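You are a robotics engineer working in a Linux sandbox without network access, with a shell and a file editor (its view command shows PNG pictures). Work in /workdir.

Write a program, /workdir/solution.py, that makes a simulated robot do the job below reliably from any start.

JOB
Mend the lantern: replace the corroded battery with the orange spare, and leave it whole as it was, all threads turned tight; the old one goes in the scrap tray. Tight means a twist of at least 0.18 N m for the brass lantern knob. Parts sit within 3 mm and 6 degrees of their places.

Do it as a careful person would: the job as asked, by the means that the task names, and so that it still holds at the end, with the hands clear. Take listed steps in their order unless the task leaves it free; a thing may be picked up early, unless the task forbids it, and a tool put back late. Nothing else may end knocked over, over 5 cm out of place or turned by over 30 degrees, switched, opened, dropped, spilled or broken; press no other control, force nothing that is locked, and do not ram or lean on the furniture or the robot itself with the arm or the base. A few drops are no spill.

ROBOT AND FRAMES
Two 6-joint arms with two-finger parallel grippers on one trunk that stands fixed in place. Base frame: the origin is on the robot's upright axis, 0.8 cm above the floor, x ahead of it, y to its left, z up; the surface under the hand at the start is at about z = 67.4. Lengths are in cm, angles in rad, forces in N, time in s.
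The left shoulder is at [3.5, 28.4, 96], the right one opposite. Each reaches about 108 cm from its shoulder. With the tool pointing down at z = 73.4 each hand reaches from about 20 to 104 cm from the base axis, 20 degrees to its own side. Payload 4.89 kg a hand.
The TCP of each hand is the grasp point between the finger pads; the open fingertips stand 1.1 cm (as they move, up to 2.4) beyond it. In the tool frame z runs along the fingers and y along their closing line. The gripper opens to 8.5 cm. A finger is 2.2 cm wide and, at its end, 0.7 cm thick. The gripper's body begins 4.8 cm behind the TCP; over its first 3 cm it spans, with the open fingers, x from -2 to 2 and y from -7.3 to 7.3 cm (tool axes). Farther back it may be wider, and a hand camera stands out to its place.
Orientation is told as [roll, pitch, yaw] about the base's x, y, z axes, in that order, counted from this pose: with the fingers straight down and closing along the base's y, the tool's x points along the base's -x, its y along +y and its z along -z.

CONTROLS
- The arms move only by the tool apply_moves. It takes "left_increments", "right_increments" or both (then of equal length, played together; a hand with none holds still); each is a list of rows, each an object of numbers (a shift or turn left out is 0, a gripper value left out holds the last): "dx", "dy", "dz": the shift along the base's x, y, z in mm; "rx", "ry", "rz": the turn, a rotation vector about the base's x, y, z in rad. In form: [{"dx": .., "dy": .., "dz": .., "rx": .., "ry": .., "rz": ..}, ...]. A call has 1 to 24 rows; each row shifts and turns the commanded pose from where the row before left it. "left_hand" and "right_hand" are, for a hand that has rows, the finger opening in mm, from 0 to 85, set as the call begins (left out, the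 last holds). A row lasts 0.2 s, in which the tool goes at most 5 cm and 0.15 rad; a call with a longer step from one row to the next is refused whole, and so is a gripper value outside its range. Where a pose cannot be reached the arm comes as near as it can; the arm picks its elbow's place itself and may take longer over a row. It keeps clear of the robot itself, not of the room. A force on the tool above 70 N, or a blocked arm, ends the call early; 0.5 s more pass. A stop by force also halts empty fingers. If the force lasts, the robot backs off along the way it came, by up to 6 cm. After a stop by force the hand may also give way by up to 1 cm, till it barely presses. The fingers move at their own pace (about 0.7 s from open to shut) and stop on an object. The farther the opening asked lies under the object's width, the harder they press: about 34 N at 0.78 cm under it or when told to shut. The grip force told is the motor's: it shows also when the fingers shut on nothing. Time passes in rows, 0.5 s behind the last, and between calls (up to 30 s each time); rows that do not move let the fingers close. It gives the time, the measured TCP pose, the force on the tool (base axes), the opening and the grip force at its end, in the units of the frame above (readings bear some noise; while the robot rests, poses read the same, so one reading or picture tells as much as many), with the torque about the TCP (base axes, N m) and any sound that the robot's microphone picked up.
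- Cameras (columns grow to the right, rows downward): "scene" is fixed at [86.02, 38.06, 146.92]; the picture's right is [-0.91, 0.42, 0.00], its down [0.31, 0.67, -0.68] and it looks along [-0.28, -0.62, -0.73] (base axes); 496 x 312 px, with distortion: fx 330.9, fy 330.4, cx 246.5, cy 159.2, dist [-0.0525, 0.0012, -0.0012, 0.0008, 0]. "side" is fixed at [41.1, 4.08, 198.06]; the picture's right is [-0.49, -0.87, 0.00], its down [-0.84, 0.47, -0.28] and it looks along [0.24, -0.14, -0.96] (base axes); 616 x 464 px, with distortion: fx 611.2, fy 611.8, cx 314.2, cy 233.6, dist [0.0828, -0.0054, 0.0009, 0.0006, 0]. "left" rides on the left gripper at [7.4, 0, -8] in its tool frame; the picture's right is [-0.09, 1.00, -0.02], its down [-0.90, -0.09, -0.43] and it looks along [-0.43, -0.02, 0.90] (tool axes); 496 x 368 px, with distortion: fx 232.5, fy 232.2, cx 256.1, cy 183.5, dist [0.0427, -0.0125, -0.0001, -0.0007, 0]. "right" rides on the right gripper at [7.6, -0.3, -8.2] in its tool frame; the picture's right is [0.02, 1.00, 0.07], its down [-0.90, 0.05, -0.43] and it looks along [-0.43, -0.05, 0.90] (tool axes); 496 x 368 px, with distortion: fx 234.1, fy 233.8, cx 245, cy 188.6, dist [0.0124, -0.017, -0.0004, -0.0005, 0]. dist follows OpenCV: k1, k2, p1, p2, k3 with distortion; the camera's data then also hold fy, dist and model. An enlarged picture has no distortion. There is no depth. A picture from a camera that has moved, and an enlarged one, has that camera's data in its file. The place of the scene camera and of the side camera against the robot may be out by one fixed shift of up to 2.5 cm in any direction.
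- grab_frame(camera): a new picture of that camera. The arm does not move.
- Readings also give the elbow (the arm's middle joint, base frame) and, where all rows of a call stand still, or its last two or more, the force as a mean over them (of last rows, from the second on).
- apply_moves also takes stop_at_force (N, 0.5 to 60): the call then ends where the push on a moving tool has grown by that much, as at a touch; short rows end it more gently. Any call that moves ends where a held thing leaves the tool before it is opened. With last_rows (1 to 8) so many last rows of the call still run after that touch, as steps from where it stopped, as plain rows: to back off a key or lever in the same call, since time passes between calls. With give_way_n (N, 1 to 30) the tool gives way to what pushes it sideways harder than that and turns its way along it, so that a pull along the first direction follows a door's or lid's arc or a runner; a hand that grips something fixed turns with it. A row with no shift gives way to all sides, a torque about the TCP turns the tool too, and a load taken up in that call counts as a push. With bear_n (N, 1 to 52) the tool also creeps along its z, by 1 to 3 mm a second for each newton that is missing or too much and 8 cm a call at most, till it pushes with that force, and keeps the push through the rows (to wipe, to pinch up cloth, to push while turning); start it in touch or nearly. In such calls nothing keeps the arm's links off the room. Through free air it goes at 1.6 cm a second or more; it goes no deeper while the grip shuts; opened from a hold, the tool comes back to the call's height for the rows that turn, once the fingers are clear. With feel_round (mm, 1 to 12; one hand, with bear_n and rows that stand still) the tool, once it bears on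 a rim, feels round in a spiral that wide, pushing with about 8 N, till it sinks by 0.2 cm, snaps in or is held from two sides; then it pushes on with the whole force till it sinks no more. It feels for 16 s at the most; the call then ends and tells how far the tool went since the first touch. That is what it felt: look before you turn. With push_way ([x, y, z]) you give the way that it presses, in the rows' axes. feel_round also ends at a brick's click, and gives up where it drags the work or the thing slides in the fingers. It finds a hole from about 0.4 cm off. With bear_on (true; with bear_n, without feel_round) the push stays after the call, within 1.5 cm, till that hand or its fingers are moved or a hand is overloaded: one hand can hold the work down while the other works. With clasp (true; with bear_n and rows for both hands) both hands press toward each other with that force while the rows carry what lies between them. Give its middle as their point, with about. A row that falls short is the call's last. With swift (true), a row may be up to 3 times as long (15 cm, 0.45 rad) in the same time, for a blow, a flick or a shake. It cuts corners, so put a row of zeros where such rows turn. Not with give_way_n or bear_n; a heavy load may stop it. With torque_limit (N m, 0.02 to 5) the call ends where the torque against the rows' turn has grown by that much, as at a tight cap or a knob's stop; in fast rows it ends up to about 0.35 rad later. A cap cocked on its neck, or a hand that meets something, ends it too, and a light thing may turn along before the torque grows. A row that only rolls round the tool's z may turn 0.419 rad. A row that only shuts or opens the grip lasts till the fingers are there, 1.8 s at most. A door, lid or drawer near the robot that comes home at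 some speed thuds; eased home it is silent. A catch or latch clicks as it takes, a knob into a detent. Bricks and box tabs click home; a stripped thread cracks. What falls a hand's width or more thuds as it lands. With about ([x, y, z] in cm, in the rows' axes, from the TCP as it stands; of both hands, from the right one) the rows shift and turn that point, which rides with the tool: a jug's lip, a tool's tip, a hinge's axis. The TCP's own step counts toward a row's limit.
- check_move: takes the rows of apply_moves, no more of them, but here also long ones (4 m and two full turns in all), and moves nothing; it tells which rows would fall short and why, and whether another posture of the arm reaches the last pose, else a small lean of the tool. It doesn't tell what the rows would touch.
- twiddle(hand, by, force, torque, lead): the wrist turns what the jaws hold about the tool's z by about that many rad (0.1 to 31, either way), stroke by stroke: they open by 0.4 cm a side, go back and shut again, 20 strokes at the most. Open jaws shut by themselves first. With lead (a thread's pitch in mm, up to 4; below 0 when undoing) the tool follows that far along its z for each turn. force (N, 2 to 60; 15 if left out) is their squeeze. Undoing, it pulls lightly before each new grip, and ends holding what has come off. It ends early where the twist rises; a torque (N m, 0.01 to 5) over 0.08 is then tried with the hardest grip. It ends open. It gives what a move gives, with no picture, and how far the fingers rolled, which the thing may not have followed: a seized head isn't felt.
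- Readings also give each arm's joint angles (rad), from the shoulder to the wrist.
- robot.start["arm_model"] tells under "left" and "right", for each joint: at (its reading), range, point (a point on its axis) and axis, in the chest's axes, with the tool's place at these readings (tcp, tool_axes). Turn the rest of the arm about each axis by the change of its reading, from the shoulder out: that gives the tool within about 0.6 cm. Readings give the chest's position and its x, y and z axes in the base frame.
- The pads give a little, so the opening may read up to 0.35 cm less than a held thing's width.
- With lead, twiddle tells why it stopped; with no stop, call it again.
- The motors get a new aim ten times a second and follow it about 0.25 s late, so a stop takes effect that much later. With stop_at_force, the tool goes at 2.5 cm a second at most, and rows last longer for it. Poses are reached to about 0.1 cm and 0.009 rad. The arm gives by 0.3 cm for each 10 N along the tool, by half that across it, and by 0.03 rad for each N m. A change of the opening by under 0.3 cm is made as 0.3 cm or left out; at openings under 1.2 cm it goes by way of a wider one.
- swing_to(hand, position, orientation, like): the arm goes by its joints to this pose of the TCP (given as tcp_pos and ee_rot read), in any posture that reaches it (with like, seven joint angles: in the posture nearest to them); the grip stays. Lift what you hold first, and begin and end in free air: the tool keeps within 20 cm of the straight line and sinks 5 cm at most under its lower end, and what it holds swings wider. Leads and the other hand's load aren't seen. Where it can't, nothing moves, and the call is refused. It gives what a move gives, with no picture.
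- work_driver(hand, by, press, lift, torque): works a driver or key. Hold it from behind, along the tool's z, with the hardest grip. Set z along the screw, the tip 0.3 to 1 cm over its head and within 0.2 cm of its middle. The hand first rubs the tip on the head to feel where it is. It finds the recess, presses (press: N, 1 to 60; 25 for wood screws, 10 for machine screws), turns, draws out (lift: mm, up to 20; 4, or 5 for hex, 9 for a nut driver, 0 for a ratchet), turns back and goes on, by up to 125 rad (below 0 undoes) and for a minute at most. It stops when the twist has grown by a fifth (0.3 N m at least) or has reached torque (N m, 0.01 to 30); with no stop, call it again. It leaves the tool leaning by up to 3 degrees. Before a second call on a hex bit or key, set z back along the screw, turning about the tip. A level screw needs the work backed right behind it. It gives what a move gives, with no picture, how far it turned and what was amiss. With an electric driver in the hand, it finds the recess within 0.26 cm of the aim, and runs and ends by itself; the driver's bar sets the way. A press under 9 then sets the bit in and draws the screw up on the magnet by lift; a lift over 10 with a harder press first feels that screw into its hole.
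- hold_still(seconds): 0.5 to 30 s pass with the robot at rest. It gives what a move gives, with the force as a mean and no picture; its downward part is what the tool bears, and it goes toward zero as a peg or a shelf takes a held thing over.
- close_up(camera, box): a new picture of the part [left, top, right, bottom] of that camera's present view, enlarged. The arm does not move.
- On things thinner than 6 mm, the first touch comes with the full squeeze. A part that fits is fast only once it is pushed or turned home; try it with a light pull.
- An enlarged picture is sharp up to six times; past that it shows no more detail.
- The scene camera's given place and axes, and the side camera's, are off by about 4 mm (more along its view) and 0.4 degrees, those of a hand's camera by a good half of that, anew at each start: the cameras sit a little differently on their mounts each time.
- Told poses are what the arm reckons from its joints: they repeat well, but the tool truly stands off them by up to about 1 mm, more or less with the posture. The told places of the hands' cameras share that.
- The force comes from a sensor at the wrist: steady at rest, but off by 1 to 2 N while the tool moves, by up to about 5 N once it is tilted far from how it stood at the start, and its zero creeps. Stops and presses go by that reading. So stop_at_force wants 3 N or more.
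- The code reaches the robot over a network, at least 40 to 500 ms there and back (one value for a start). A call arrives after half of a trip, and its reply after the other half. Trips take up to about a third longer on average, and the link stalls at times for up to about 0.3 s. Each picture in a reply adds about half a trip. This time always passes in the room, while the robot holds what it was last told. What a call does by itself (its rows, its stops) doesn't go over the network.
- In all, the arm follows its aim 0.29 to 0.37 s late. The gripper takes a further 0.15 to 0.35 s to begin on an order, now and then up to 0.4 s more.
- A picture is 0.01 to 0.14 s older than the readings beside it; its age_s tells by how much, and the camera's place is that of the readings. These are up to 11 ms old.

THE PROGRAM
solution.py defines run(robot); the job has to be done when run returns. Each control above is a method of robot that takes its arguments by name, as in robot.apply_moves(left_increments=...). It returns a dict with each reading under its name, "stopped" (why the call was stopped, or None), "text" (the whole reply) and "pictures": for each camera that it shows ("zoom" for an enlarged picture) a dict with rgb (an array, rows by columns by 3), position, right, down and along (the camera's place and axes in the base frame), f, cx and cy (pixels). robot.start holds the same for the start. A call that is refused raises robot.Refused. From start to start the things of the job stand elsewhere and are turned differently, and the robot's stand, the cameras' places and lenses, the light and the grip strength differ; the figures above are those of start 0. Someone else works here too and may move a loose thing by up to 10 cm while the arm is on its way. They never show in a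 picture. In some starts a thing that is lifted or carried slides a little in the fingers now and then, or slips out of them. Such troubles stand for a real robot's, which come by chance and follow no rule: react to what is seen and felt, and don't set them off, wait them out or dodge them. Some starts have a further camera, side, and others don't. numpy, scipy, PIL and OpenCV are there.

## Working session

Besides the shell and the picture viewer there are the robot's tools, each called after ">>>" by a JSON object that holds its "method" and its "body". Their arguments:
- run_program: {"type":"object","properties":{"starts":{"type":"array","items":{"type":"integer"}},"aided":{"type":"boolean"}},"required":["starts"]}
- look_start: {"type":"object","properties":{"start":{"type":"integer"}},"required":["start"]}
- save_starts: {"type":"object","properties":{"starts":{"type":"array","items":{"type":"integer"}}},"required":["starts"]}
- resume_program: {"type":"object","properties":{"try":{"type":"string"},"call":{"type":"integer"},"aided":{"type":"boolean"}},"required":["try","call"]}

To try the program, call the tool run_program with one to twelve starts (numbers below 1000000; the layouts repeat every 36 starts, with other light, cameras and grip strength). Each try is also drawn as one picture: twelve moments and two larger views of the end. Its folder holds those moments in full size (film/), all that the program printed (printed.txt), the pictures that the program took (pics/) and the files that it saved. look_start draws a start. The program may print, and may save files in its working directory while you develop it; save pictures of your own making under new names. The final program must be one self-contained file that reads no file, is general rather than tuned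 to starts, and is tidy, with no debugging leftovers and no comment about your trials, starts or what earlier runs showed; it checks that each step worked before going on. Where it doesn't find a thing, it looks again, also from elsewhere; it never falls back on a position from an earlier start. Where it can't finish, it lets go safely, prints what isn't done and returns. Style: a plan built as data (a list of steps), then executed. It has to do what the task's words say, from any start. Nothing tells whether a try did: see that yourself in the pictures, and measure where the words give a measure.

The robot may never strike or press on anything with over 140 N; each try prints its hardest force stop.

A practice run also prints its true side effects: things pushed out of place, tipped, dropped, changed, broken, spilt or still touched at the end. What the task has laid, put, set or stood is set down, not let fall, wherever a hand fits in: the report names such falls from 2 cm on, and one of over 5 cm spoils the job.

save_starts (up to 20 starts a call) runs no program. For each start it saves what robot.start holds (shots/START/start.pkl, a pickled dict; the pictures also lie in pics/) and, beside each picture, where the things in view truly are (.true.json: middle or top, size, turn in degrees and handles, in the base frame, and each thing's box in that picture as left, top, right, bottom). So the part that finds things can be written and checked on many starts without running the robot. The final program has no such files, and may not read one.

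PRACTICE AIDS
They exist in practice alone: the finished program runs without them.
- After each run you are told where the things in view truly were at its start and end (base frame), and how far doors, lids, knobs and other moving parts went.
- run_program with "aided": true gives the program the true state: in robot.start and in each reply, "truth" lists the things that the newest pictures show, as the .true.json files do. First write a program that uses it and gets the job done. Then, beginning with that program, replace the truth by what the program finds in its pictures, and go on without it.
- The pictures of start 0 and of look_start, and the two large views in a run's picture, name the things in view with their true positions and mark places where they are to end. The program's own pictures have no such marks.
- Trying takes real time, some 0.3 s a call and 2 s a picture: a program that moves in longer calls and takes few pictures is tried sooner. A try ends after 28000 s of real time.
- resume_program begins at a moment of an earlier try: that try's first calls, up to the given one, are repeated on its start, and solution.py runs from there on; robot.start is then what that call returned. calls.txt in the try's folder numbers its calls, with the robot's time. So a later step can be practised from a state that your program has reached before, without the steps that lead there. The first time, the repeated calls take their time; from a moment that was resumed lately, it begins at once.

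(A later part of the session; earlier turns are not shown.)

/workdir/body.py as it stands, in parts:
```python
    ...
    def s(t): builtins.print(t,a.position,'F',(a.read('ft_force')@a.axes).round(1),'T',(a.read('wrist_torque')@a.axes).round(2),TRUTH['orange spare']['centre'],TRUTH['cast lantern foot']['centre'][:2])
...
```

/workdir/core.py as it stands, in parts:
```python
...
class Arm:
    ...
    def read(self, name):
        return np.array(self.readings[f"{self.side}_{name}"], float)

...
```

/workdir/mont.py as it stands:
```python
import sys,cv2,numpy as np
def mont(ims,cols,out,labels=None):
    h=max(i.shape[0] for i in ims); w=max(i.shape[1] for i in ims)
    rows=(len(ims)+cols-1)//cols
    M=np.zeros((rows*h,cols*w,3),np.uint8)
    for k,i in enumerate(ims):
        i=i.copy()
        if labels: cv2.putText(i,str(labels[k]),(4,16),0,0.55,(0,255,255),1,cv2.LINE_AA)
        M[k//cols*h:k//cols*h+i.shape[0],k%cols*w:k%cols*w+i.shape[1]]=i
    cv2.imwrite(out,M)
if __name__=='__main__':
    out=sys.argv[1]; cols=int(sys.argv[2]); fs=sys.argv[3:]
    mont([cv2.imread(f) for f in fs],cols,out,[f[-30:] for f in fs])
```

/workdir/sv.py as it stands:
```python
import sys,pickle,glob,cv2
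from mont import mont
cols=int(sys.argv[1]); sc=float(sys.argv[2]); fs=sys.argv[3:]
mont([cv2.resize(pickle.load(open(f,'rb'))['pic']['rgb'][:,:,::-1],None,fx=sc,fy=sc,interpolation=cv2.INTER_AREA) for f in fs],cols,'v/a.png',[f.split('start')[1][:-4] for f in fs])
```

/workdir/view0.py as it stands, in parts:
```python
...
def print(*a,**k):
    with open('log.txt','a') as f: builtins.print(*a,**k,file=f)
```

View /workdir/v/a.png

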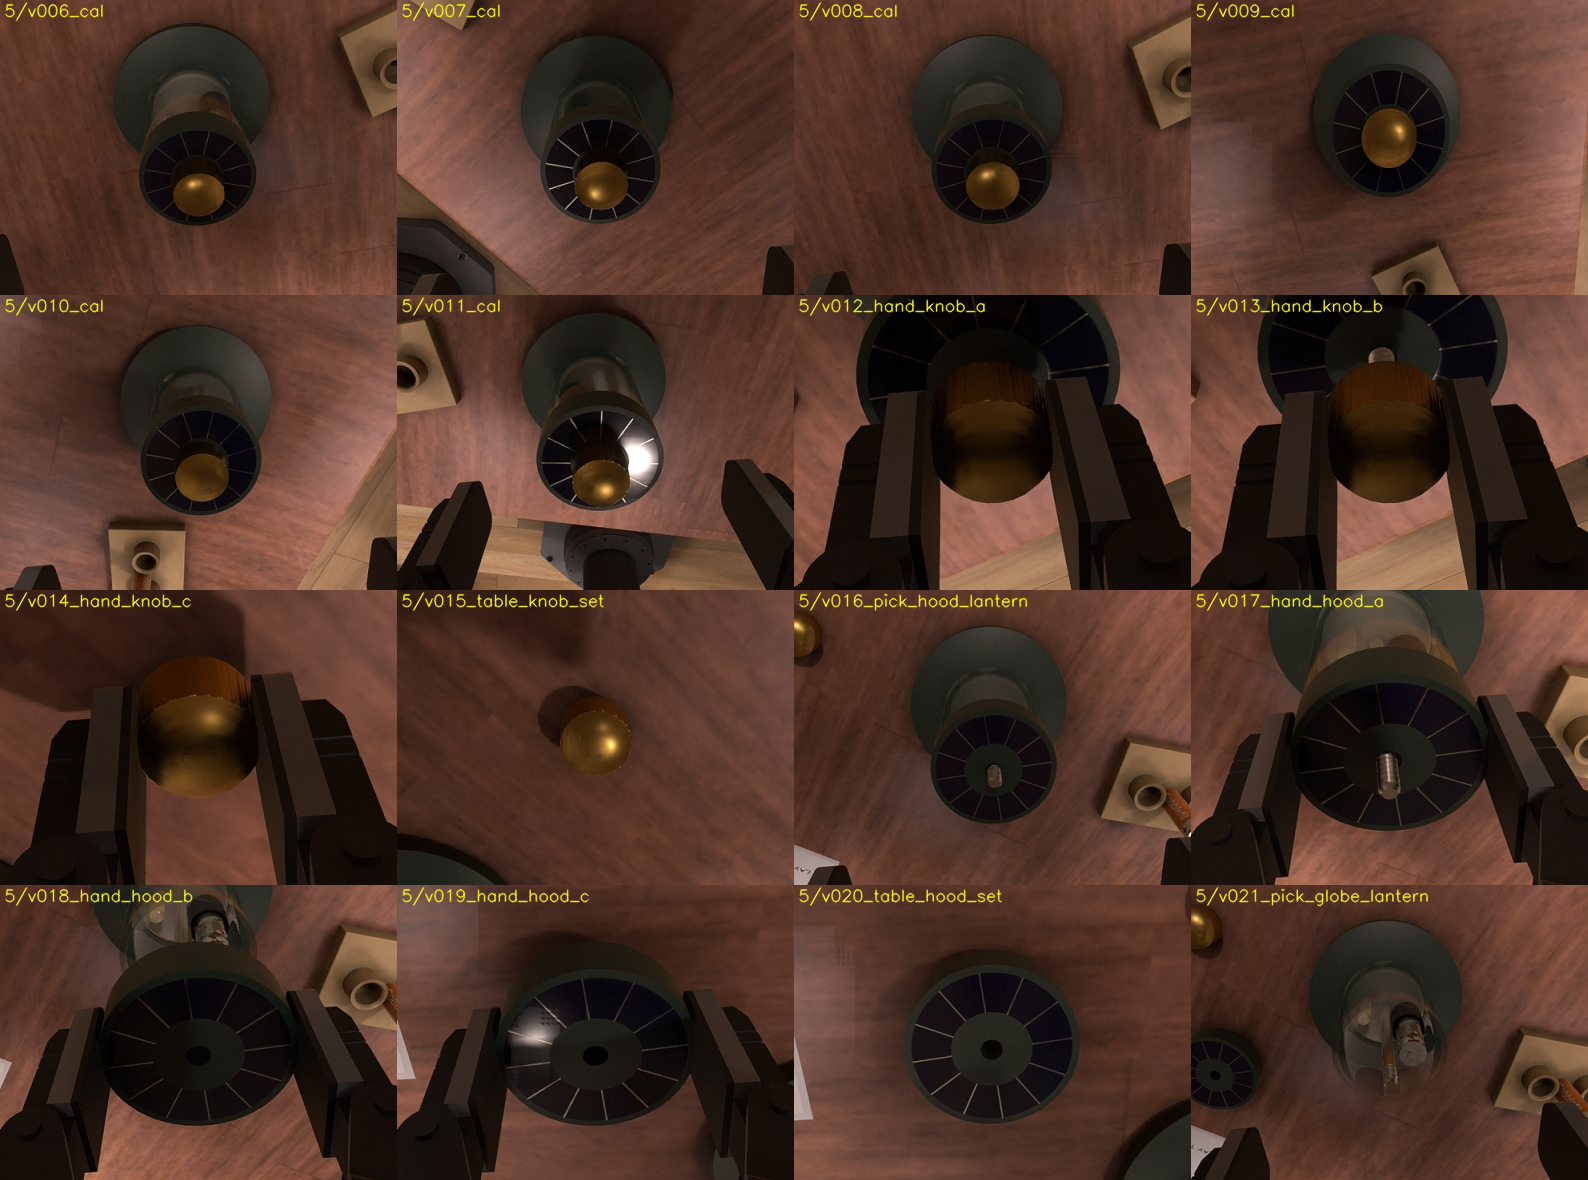

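```bash
cd /workdir && python3 sv.py 4 0.8 runs/010_start5/v02[2-9]*.pkl runs/010_start5/v03[1-7]*.pkl runs/010_start5/v042*.pkl
```

```text
(no output)
```

View /workdir/v/a.png

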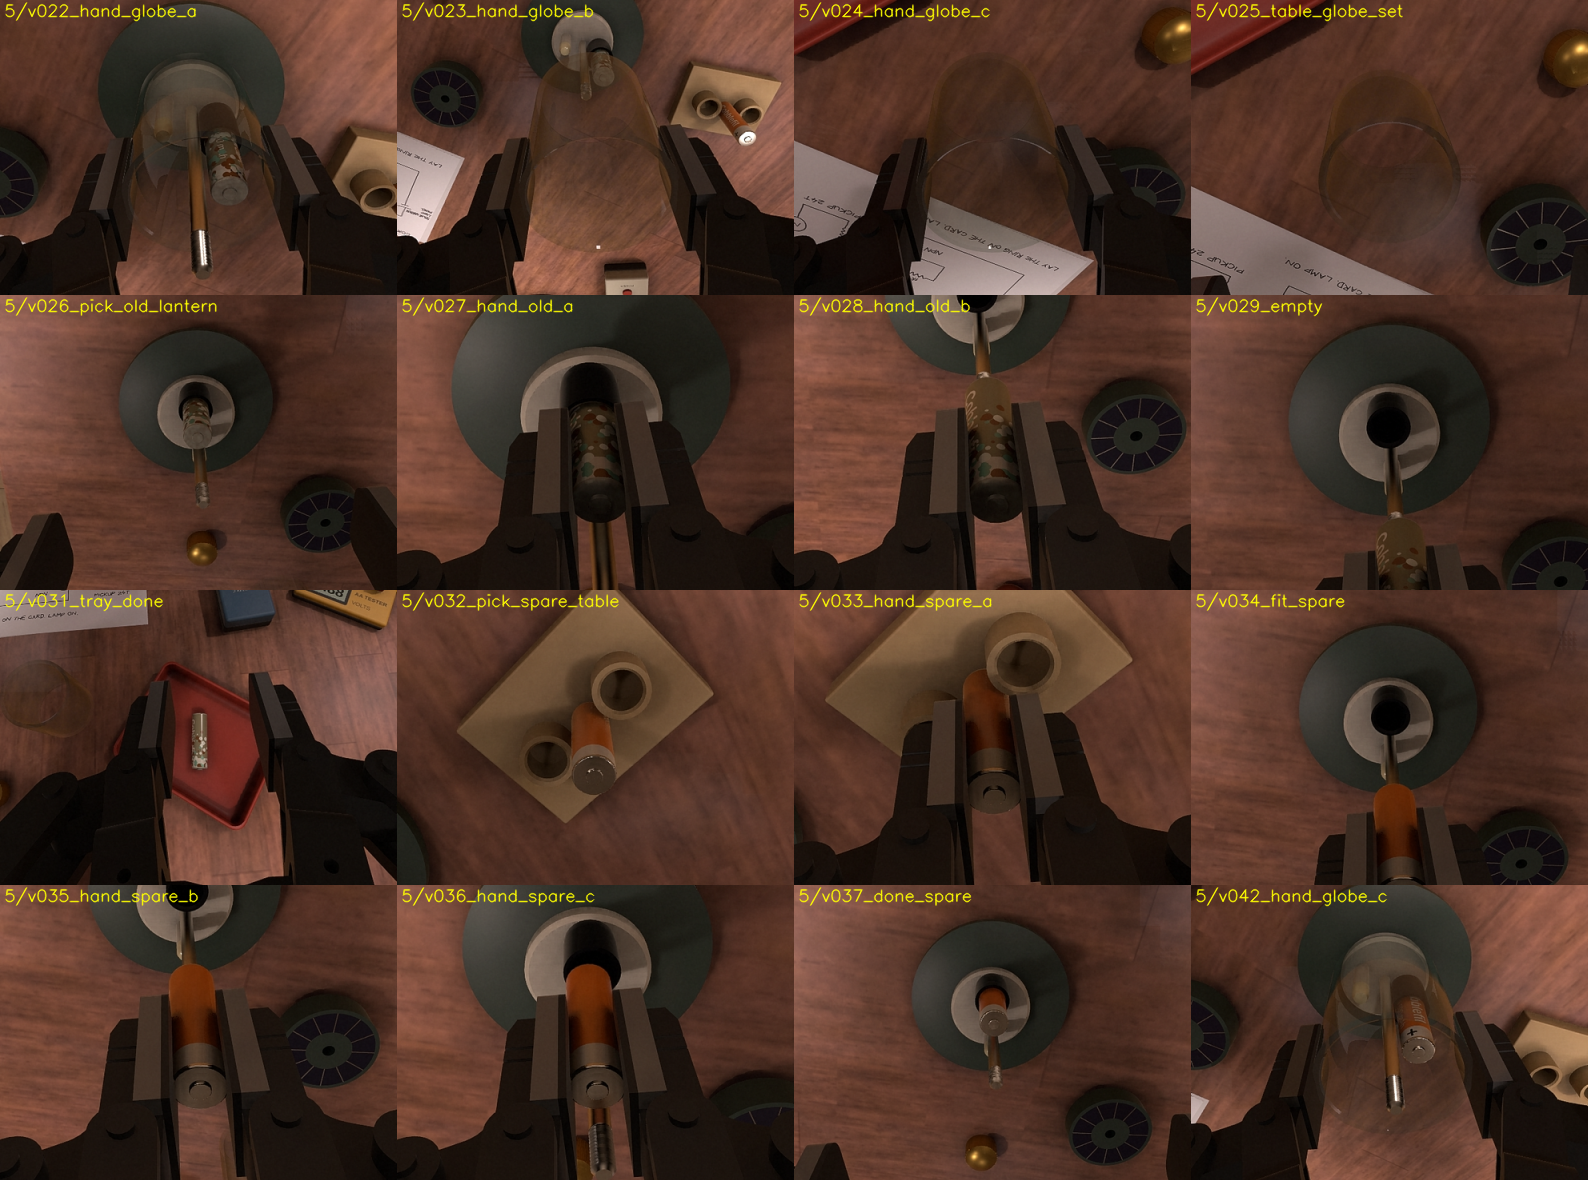

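```bash
cd /workdir && python3 sv.py 5 0.66 runs/009_start*/v*table_globe_set.pkl runs/010_start*/v*table_globe_set.pkl && cp v/a.png v/b.png && python3 sv.py 5 0.66 $(for d in runs/009_start* runs/010_start*; do ls $d/v*pick_spare_table.pkl | head -1; done)
```

```text
(no output)
```

View /workdir/v/b.png

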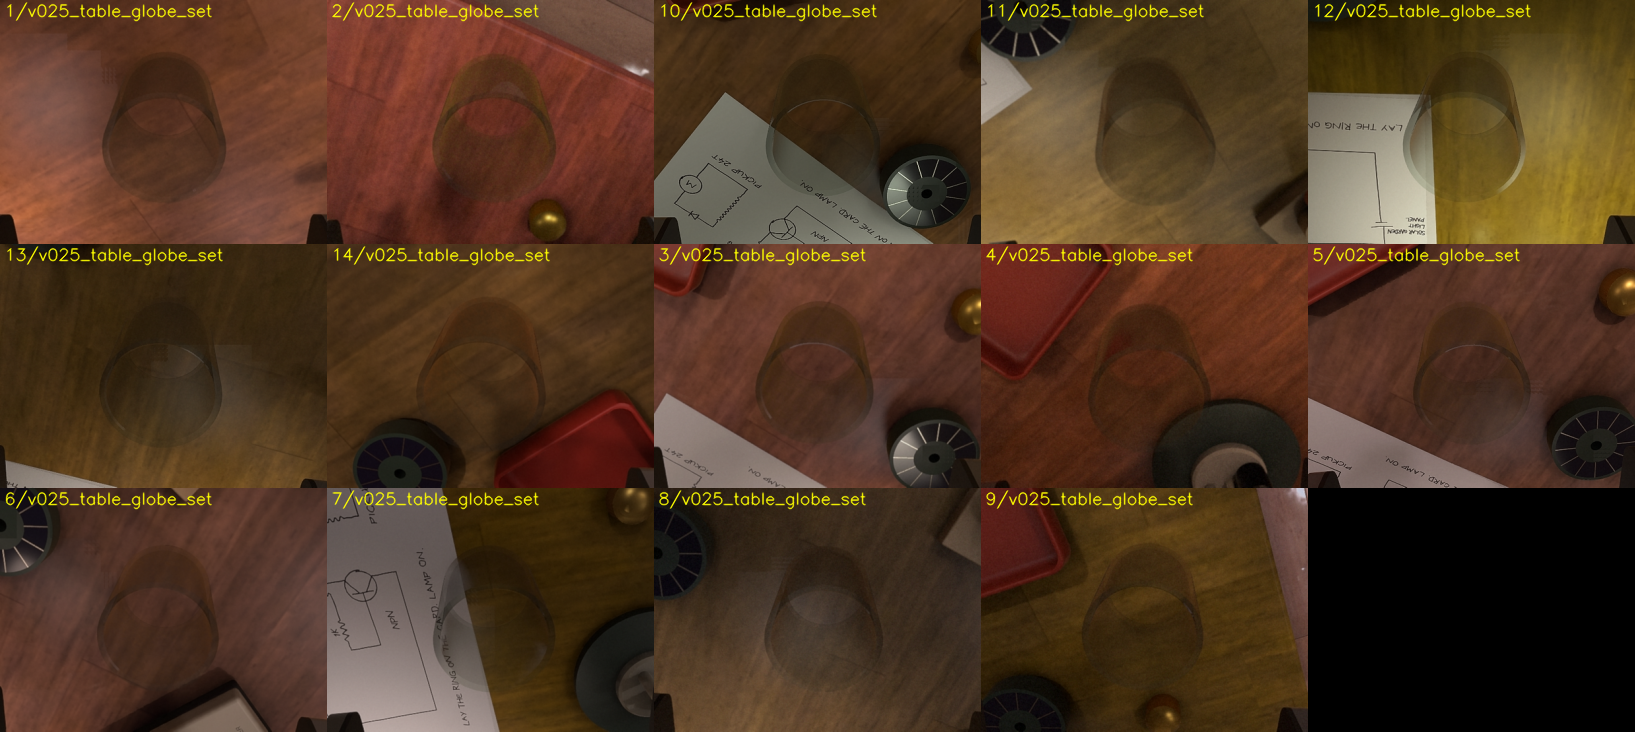

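View /workdir/v/a.png

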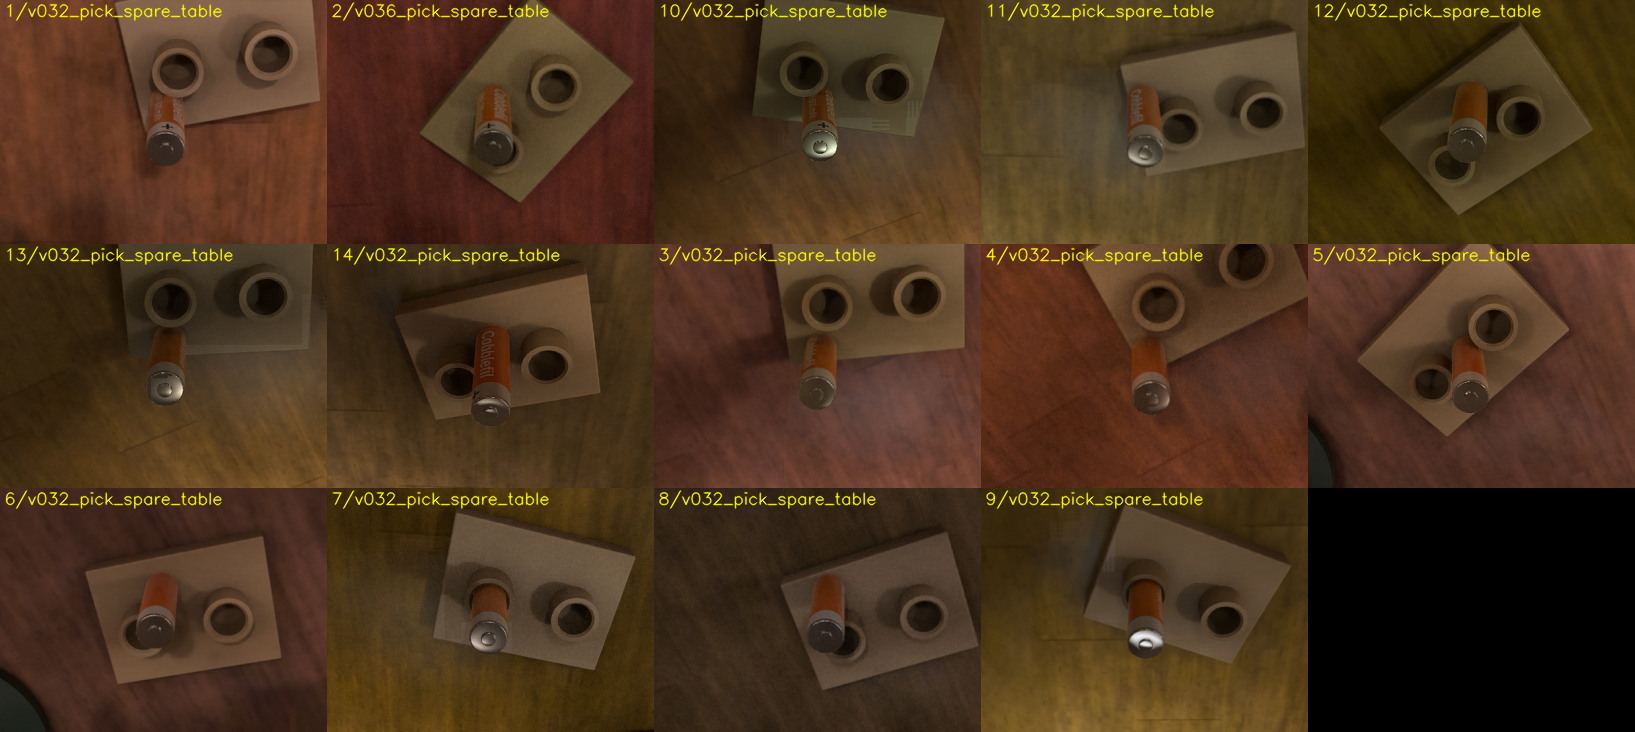

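```bash
cd /workdir
python3 - <<'E'
import pickle,glob,re,numpy as np
for d in sorted(glob.glob('runs/009_start*')+glob.glob('runs/010_start*'),key=lambda s:int(s.split('start')[1])):
    r=pickle.load(open(d+'/v006_cal.pkl','rb')); T=r['truth']
    z0=T['cast lantern foot']['foot_top_z'][0]
    log=open(d+'/log.txt').read() if glob.glob(d+'/log.txt') else open(d+'/printed.txt').read()
    w={n:re.search(r'hand %s a.* w ([\d.]+)'%n,log) for n in('knob','hood','globe','old','spare')}
    print(d[-7:],z0,' '.join('%s %s/%.1f'%(n[-4:],T[n]['size'],T[n]['foot_top_z'][1]-z0) for n in('cast lantern foot','clear lantern globe','solar lantern hood','brass lantern knob','corroded battery','orange spare')),{k:v and v.group(1) for k,v in w.items()})
print(r['pic'].keys(), {k:v for k,v in r['pic'].items() if k!='rgb'})
print(T['orange spare'],T['scrap'],T['scrap tray'],T['spare cell holder'])
E
```

```text
_start1 68.3 foot [9.2, 9.2, 10.7]/10.6 lobe [5.2, 5.2, 6.6]/7.9 hood [5.4, 5.2, 2.1]/9.4 knob [2.2, 2.2, 1.8]/11.3 tery [1.3, 1.3, 4.7]/7.3 pare [1.3, 1.3, 4.7]/5.8 {'knob': '2.2', 'hood': '5.35', 'globe': '5.12', 'old': '1.27', 'spare': '1.27'}
_start2 70.7 foot [9.3, 9.3, 10.4]/10.4 lobe [5.2, 5.2, 6.5]/7.8 hood [5.4, 5.3, 2.0]/9.2 knob [2.2, 2.2, 1.8]/11.0 tery [1.3, 1.3, 4.6]/7.1 pare [1.3, 1.3, 4.6]/5.7 {'knob': '2.21', 'hood': '5.4', 'globe': '5.21', 'old': '1.27', 'spare': '1.27'}
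_start3 67.9 foot [9.1, 9.1, 10.1]/10.1 lobe [5.1, 5.1, 6.3]/7.5 hood [5.3, 5.1, 2.0]/8.9 knob [2.2, 2.2, 1.7]/10.6 tery [1.3, 1.3, 4.5]/6.9 pare [1.3, 1.3, 4.5]/5.5 {'knob': '2.13', 'hood': '5.25', 'globe': '5.0', 'old': '1.23', 'spare': '1.29'}
_start4 63.9 foot [9.2, 9.2, 10.0]/10.1 lobe [5.2, 5.2, 6.2]/7.5 hood [5.4, 5.2, 2.0]/8.9 knob [2.2, 2.2, 1.7]/10.7 tery [1.3, 1.3, 4.5]/6.9 pare [1.3, 1.3, 4.5]/5.6 {'knob': '2.21', 'hood': '5.28', 'globe': '5.12', 'old': '1.27', 'spare': '1.27'}
_start5 64.8 foot [8.9, 8.9, 10.0]/10.0 lobe [5.0, 5.0, 6.2]/7.4 hood [5.2, 5.0, 1.9]/8.9 knob [2.1, 2.1, 1.7]/10.7 tery [1.3, 1.2, 4.4]/6.8 pare [1.3, 1.2, 4.4]/5.5 {'knob': '2.11', 'hood': '5.15', 'globe': '4.93', 'old': '1.25', 'spare': '1.25'}
_start6 66.1 foot [9.2, 9.2, 9.9]/9.9 lobe [5.2, 5.2, 6.2]/7.4 hood [5.3, 5.2, 1.9]/8.8 knob [2.2, 2.2, 1.7]/10.6 tery [1.3, 1.3, 4.4]/6.8 pare [1.3, 1.3, 4.4]/5.5 {'knob': '2.16', 'hood': '5.2', 'globe': '5.08', 'old': '1.28', 'spare': '1.32'}
_start7 67.2 foot [9.2, 9.2, 9.9]/9.9 lobe [5.1, 5.1, 6.1]/7.4 hood [5.3, 5.2, 1.9]/8.8 knob [2.2, 2.2, 1.7]/10.5 tery [1.3, 1.3, 4.4]/6.8 pare [1.3, 1.3, 4.4]/5.4 {'knob': '2.2', 'hood': '5.32', 'globe': '5.08', 'old': '1.28', 'spare': '1.28'}
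_start8 67.9 foot [8.8, 8.8, 10.7]/10.7 lobe [4.9, 4.9, 6.6]/8.0 hood [5.1, 5.0, 2.1]/9.5 knob [2.1, 2.1, 1.8]/11.3 tery [1.3, 1.2, 4.7]/7.3 pare [1.3, 1.2, 4.7]/5.9 {'knob': '2.08', 'hood': '5.08', 'globe': '4.92', 'old': '1.2', 'spare': '1.24'}
_start9 72.6 foot [9.1, 9.1, 10.8]/10.7 lobe [5.1, 5.1, 6.7]/8.0 hood [5.3, 5.2, 2.1]/9.5 knob [2.2, 2.2, 1.8]/11.5 tery [1.3, 1.3, 4.8]/7.3 pare [1.3, 1.3, 4.8]/5.9 {'knob': '2.2', 'hood': '5.18', 'globe': '5.08', 'old': '1.3', 'spare': '1.3'}
start10 67.5 foot [8.6, 8.6, 10.0]/10.1 lobe [4.8, 4.8, 6.2]/7.5 hood [5.0, 4.9, 2.0]/8.9 knob [2.1, 2.1, 1.7]/10.7 tery [1.2, 1.2, 4.5]/6.9 pare [1.2, 1.2, 4.5]/5.6 {'knob': '2.08', 'hood': '4.92', 'globe': '4.8', 'old': '1.2', 'spare': '1.2'}
start11 69.1 foot [9.0, 9.0, 10.7]/10.7 lobe [5.0, 5.0, 6.6]/7.9 hood [5.2, 5.1, 2.1]/9.5 knob [2.2, 2.2, 1.8]/11.3 tery [1.3, 1.2, 4.7]/7.3 pare [1.3, 1.2, 4.7]/5.9 {'knob': '2.11', 'hood': '5.2', 'globe': '5.0', 'old': '1.22', 'spare': '1.22'}
start12 72.6 foot [9.0, 9.0, 10.9]/10.9 lobe [5.0, 5.0, 6.7]/8.1 hood [5.2, 5.1, 2.1]/9.6 knob [2.2, 2.2, 1.8]/11.5 tery [1.3, 1.2, 4.8]/7.4 pare [1.3, 1.2, 4.8]/6.0 {'knob': '2.06', 'hood': '5.14', 'globe': '5.0', 'old': '1.23', 'spare': '1.29'}
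start13 67.3 foot [9.1, 9.1, 10.5]/10.5 lobe [5.1, 5.1, 6.5]/7.8 hood [5.3, 5.2, 2.0]/9.3 knob [2.2, 2.2, 1.8]/11.2 tery [1.3, 1.3, 4.6]/7.2 pare [1.3, 1.3, 4.6]/5.8 {'knob': '2.12', 'hood': '5.28', 'globe': '5.08', 'old': '1.24', 'spare': '1.28'}
start14 69.7 foot [9.4, 9.4, 10.6]/10.5 lobe [5.2, 5.2, 6.5]/7.8 hood [5.4, 5.3, 2.1]/9.3 knob [2.2, 2.2, 1.8]/11.1 tery [1.3, 1.3, 4.7]/7.2 pare [1.3, 1.3, 4.7]/5.8 {'knob': '2.24', 'hood': '5.32', 'globe': '5.2', 'old': '1.28', 'spare': '1.32'}
dict_keys(['position', 'right', 'down', 'along', 'f', 'cx', 'cy', 'age_s', 'rgb']) {'position': array([ 79.8 , -18.83,  99.06]), 'right': array([-0.1585,  0.9874, -0.0047]), 'down': array([0.9195, 0.1493, 0.3635]), 'along': array([ 0.3597,  0.0533, -0.9316]), 'f': 679.0, 'cx': 271.7, 'cy': 94.6, 'age_s': 0.02}
{'name': 'orange spare', 'centre': [97.7, 11.0, 73.1], 'size': [1.3, 1.3, 4.7], 'yaw': -43.0, 'tilt': 0, 'foot_top_z': [70.8, 75.5]} {'name': 'scrap', 'top': [86.7, -35.3, 70.0], 'size': [11.5, 8.6], 'yaw': -95.0} {'name': 'scrap tray', 'centre': [86.7, -35.3, 70.8], 'size': [12.1, 9.2, 2.2], 'yaw': -95.0, 'tilt': 0, 'foot_top_z': [69.7, 71.9]} {'name': 'spare cell holder', 'centre': [98.7, 11.3, 70.9], 'size': [7.5, 5.6, 2.4], 'yaw': -85.0, 'tilt': 0, 'foot_top_z': [69.7, 72.1]}
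```

```bash
cd /workdir && cat > gam.py <<'E'
import sys,pickle,glob,cv2,numpy as np
from mont import mont
cols=int(sys.argv[1]); sc=float(sys.argv[2]); fs=sys.argv[3:]
def g(im):
    im=im.astype(float); im/=np.percentile(im,97); return (np.clip(im,0,1)**0.7*255).astype(np.uint8)
mont([cv2.resize(g(pickle.load(open(f,'rb'))['pic']['rgb'][:,:,::-1]),None,fx=sc,fy=sc,interpolation=cv2.INTER_AREA if sc<1 else cv2.INTER_CUBIC) for f in fs],cols,'v/a.png',[f.split('start')[1][:-4] for f in fs])
E
python3 gam.py 3 1.1 runs/010_start12/v011* runs/010_start12/v014* runs/010_start12/v019* runs/010_start12/v024* runs/010_start12/v027* runs/010_start12/v036*
```

```text
(no output)
```

View /workdir/v/a.png

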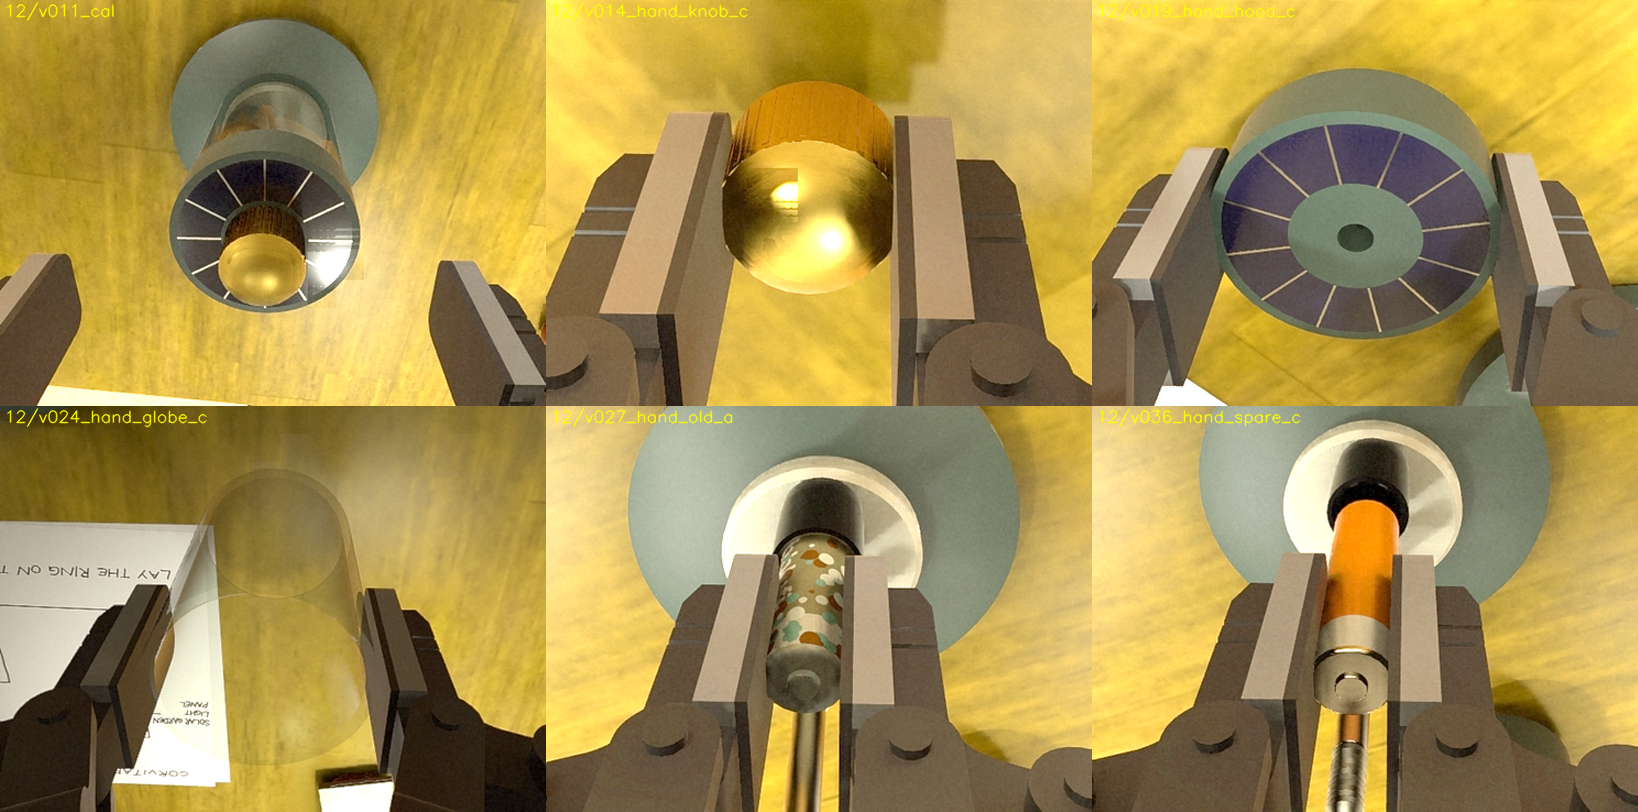

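```bash
cd /workdir
cat > vision.py <<'E'


# ---------------------------------------------------------------- pictures

class View:
    """An enlarged picture of a hand camera."""

    def __init__(self, picture, arm):
        self.arm, self.picture = arm, picture
        self.tool_place, self.tool_axes, self.opening = arm.position, arm.axes, arm.opening
        self.tones = np.log(picture["rgb"].astype(np.float32) + 8)

    @property
    def camera(self):
        """The camera's place and axes, corrected for how it truly sits on its bracket."""
        axes = np.column_stack([self.picture[k] for k in ("right", "down", "along")])
        shift, turn = self.arm.mount_error.reshape(2, 3)
        return self.picture["position"] + axes @ shift, axes @ Rotation.from_rotvec(turn).as_matrix()

    def project(self, points):
        place, axes = self.camera
        seen = (points - place) @ axes
        return self.picture["f"] * seen[..., :2] / seen[..., 2:].clip(0.1) + [self.picture["cx"], self.picture["cy"]]

    def sample(self, image, points):
        return pick(image, self.project(points))


def pick(image, pixels):
    """The image's values at a table of pixels; NaN outside it."""
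    return cv2.remap(image, pixels.astype(np.float32), None, cv2.INTER_LINEAR, borderValue=(np.nan,) * 4)


def blur(image, width):
    return cv2.GaussianBlur(image, (0, 0), width)


def plan_grid(low, high, step, z):
    x, y = np.meshgrid(*(np.arange(a, b + step / 2, step) for a, b in zip(low[:2], high[:2])), indexing="ij")
    return np.dstack([x, y, np.full_like(x, z)])
E
cat > data.py <<'E'
import pickle,glob,types,numpy as np,cv2,time
exec(open('core.py').read()+open('vision.py').read())
from mont import mont
N=dict(foot='cast lantern foot',knob='brass lantern knob',hood='solar lantern hood',globe='clear lantern globe',old='corroded battery',spare='orange spare',tray='scrap tray',holder='spare cell holder')
DIRS=sorted(glob.glob('runs/009_start*')+glob.glob('runs/010_start*'),key=lambda s:int(s.split('start')[1]))
ARMS={}
def load(d,pat):
    out=[]
    for f in sorted(glob.glob(f'{d}/v???_{pat}.pkl')):
        r=pickle.load(open(f,'rb')); a=ARMS.setdefault((d,r['side']),types.SimpleNamespace(mount_error=np.zeros(6),side=r['side']))
        a.position,a.axes,a.opening=r['position'],r['axes'],r['opening']
        v=View(r['pic'],a); v.truth=r['truth']; v.name=f.split('start')[1][:-4]; out.append(v)
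    return out
def tbase(v,n):
    t=v.truth[N[n]]; return np.array([t['centre'][0],t['centre'][1],t['foot_top_z'][0]])
def tscale(v):
    s=v.truth[N['foot']]['size']; return np.array([s[0]/9,s[0]/9,s[2]/11])
def bright(v):
    im=v.picture['rgb'][:,:,::-1].astype(float); im/=np.percentile(im,97); return np.ascontiguousarray((np.clip(im,0,1)**0.7*255).astype(np.uint8))
E
cat > t1.py <<'E'
from data import *
ims=[]
for d in DIRS:
    V=load(d,'survey'); z0=tbase(V[-1],'foot')[2]; t=time.time()
    G=[]
    for v in V:
        g=v.tones.mean(2); g=blur(g,1.2)-blur(g,4); G.append(g/np.sqrt(blur(g*g,6)+1e-6))
    def agree(z,step):
        P=plan_grid([55,-60],[110,70],step,z); S=np.array([v.sample(g,P) for v,g in zip(V,G)])
        return np.array([S[i]*S[j] for i,j in((0,1),(1,2),(3,4),(4,5))])
    zs=np.arange(58,80,0.25); sc=[np.nanmean(agree(z,0.7)) for z in zs]; z=zs[np.argmax(sc)]
    zs=z+np.arange(-.5,.5,.05); A=np.array([np.nanmean(agree(z,0.7).reshape(2,-1),1) for z in zs]); z=zs[A.sum(1).argmax()]
    print(d,z0,'%.2f'%(z-z0),(zs[A.argmax(0)]-z0).round(2),A.max(0).round(2),'%.1f'%(time.time()-t))
    P=plan_grid([55,-60],[110,70],0.2,z)
    a=np.nan_to_num(np.nanmean(agree(z,0.2),0)).astype(np.float32); a=blur(a,5)
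    o=np.nan_to_num(np.nanmedian([v.sample(v.picture['rgb'][:,:,::-1].astype(np.float32),P) for v in V],0))
    ims.append(cv2.resize(np.hstack([np.clip(o*1.5,0,255).astype(np.uint8),cv2.applyColorMap(np.clip(a*255,0,255).astype(np.uint8),cv2.COLORMAP_JET)]),None,fx=.65,fy=.65,interpolation=cv2.INTER_AREA))
mont(ims,2,'v/a.png',[d[-2:] for d in DIRS])
E
python3 -W ignore t1.py
```

```text
runs/009_start1 68.3 -0.25 [-0.55  0.  ] [0.5  0.58] 0.3
runs/009_start2 70.7 0.00 [-0.15  0.05] [0.45 0.42] 0.3
runs/010_start3 67.9 -0.35 [-0.5   0.05] [0.47 0.23] 0.3
runs/010_start4 63.9 0.25 [0.15 0.35] [0.35 0.31] 0.3
runs/010_start5 64.8 -0.15 [-0.2  -0.15] [0.56 0.33] 0.3
runs/010_start6 66.1 0.15 [0.  0.2] [0.61 0.6 ] 0.3
runs/010_start7 67.2 0.10 [0.05 0.1 ] [0.37 0.5 ] 0.3
runs/010_start8 67.9 0.05 [-0.05  0.1 ] [0.4  0.44] 0.3
runs/010_start9 72.6 -0.35 [-0.55 -0.2 ] [0.36 0.34] 0.3
runs/010_start10 67.5 0.20 [0.15 0.25] [0.54 0.33] 0.3
runs/010_start11 69.1 0.05 [0.   0.15] [0.56 0.49] 0.3
runs/010_start12 72.6 0.15 [0.25 0.1 ] [0.53 0.59] 0.3
runs/010_start13 67.3 0.30 [0.25 0.3 ] [0.49 0.39] 0.3
runs/010_start14 69.7 0.35 [0.2 0.4] [0.37 0.36] 0.3
```

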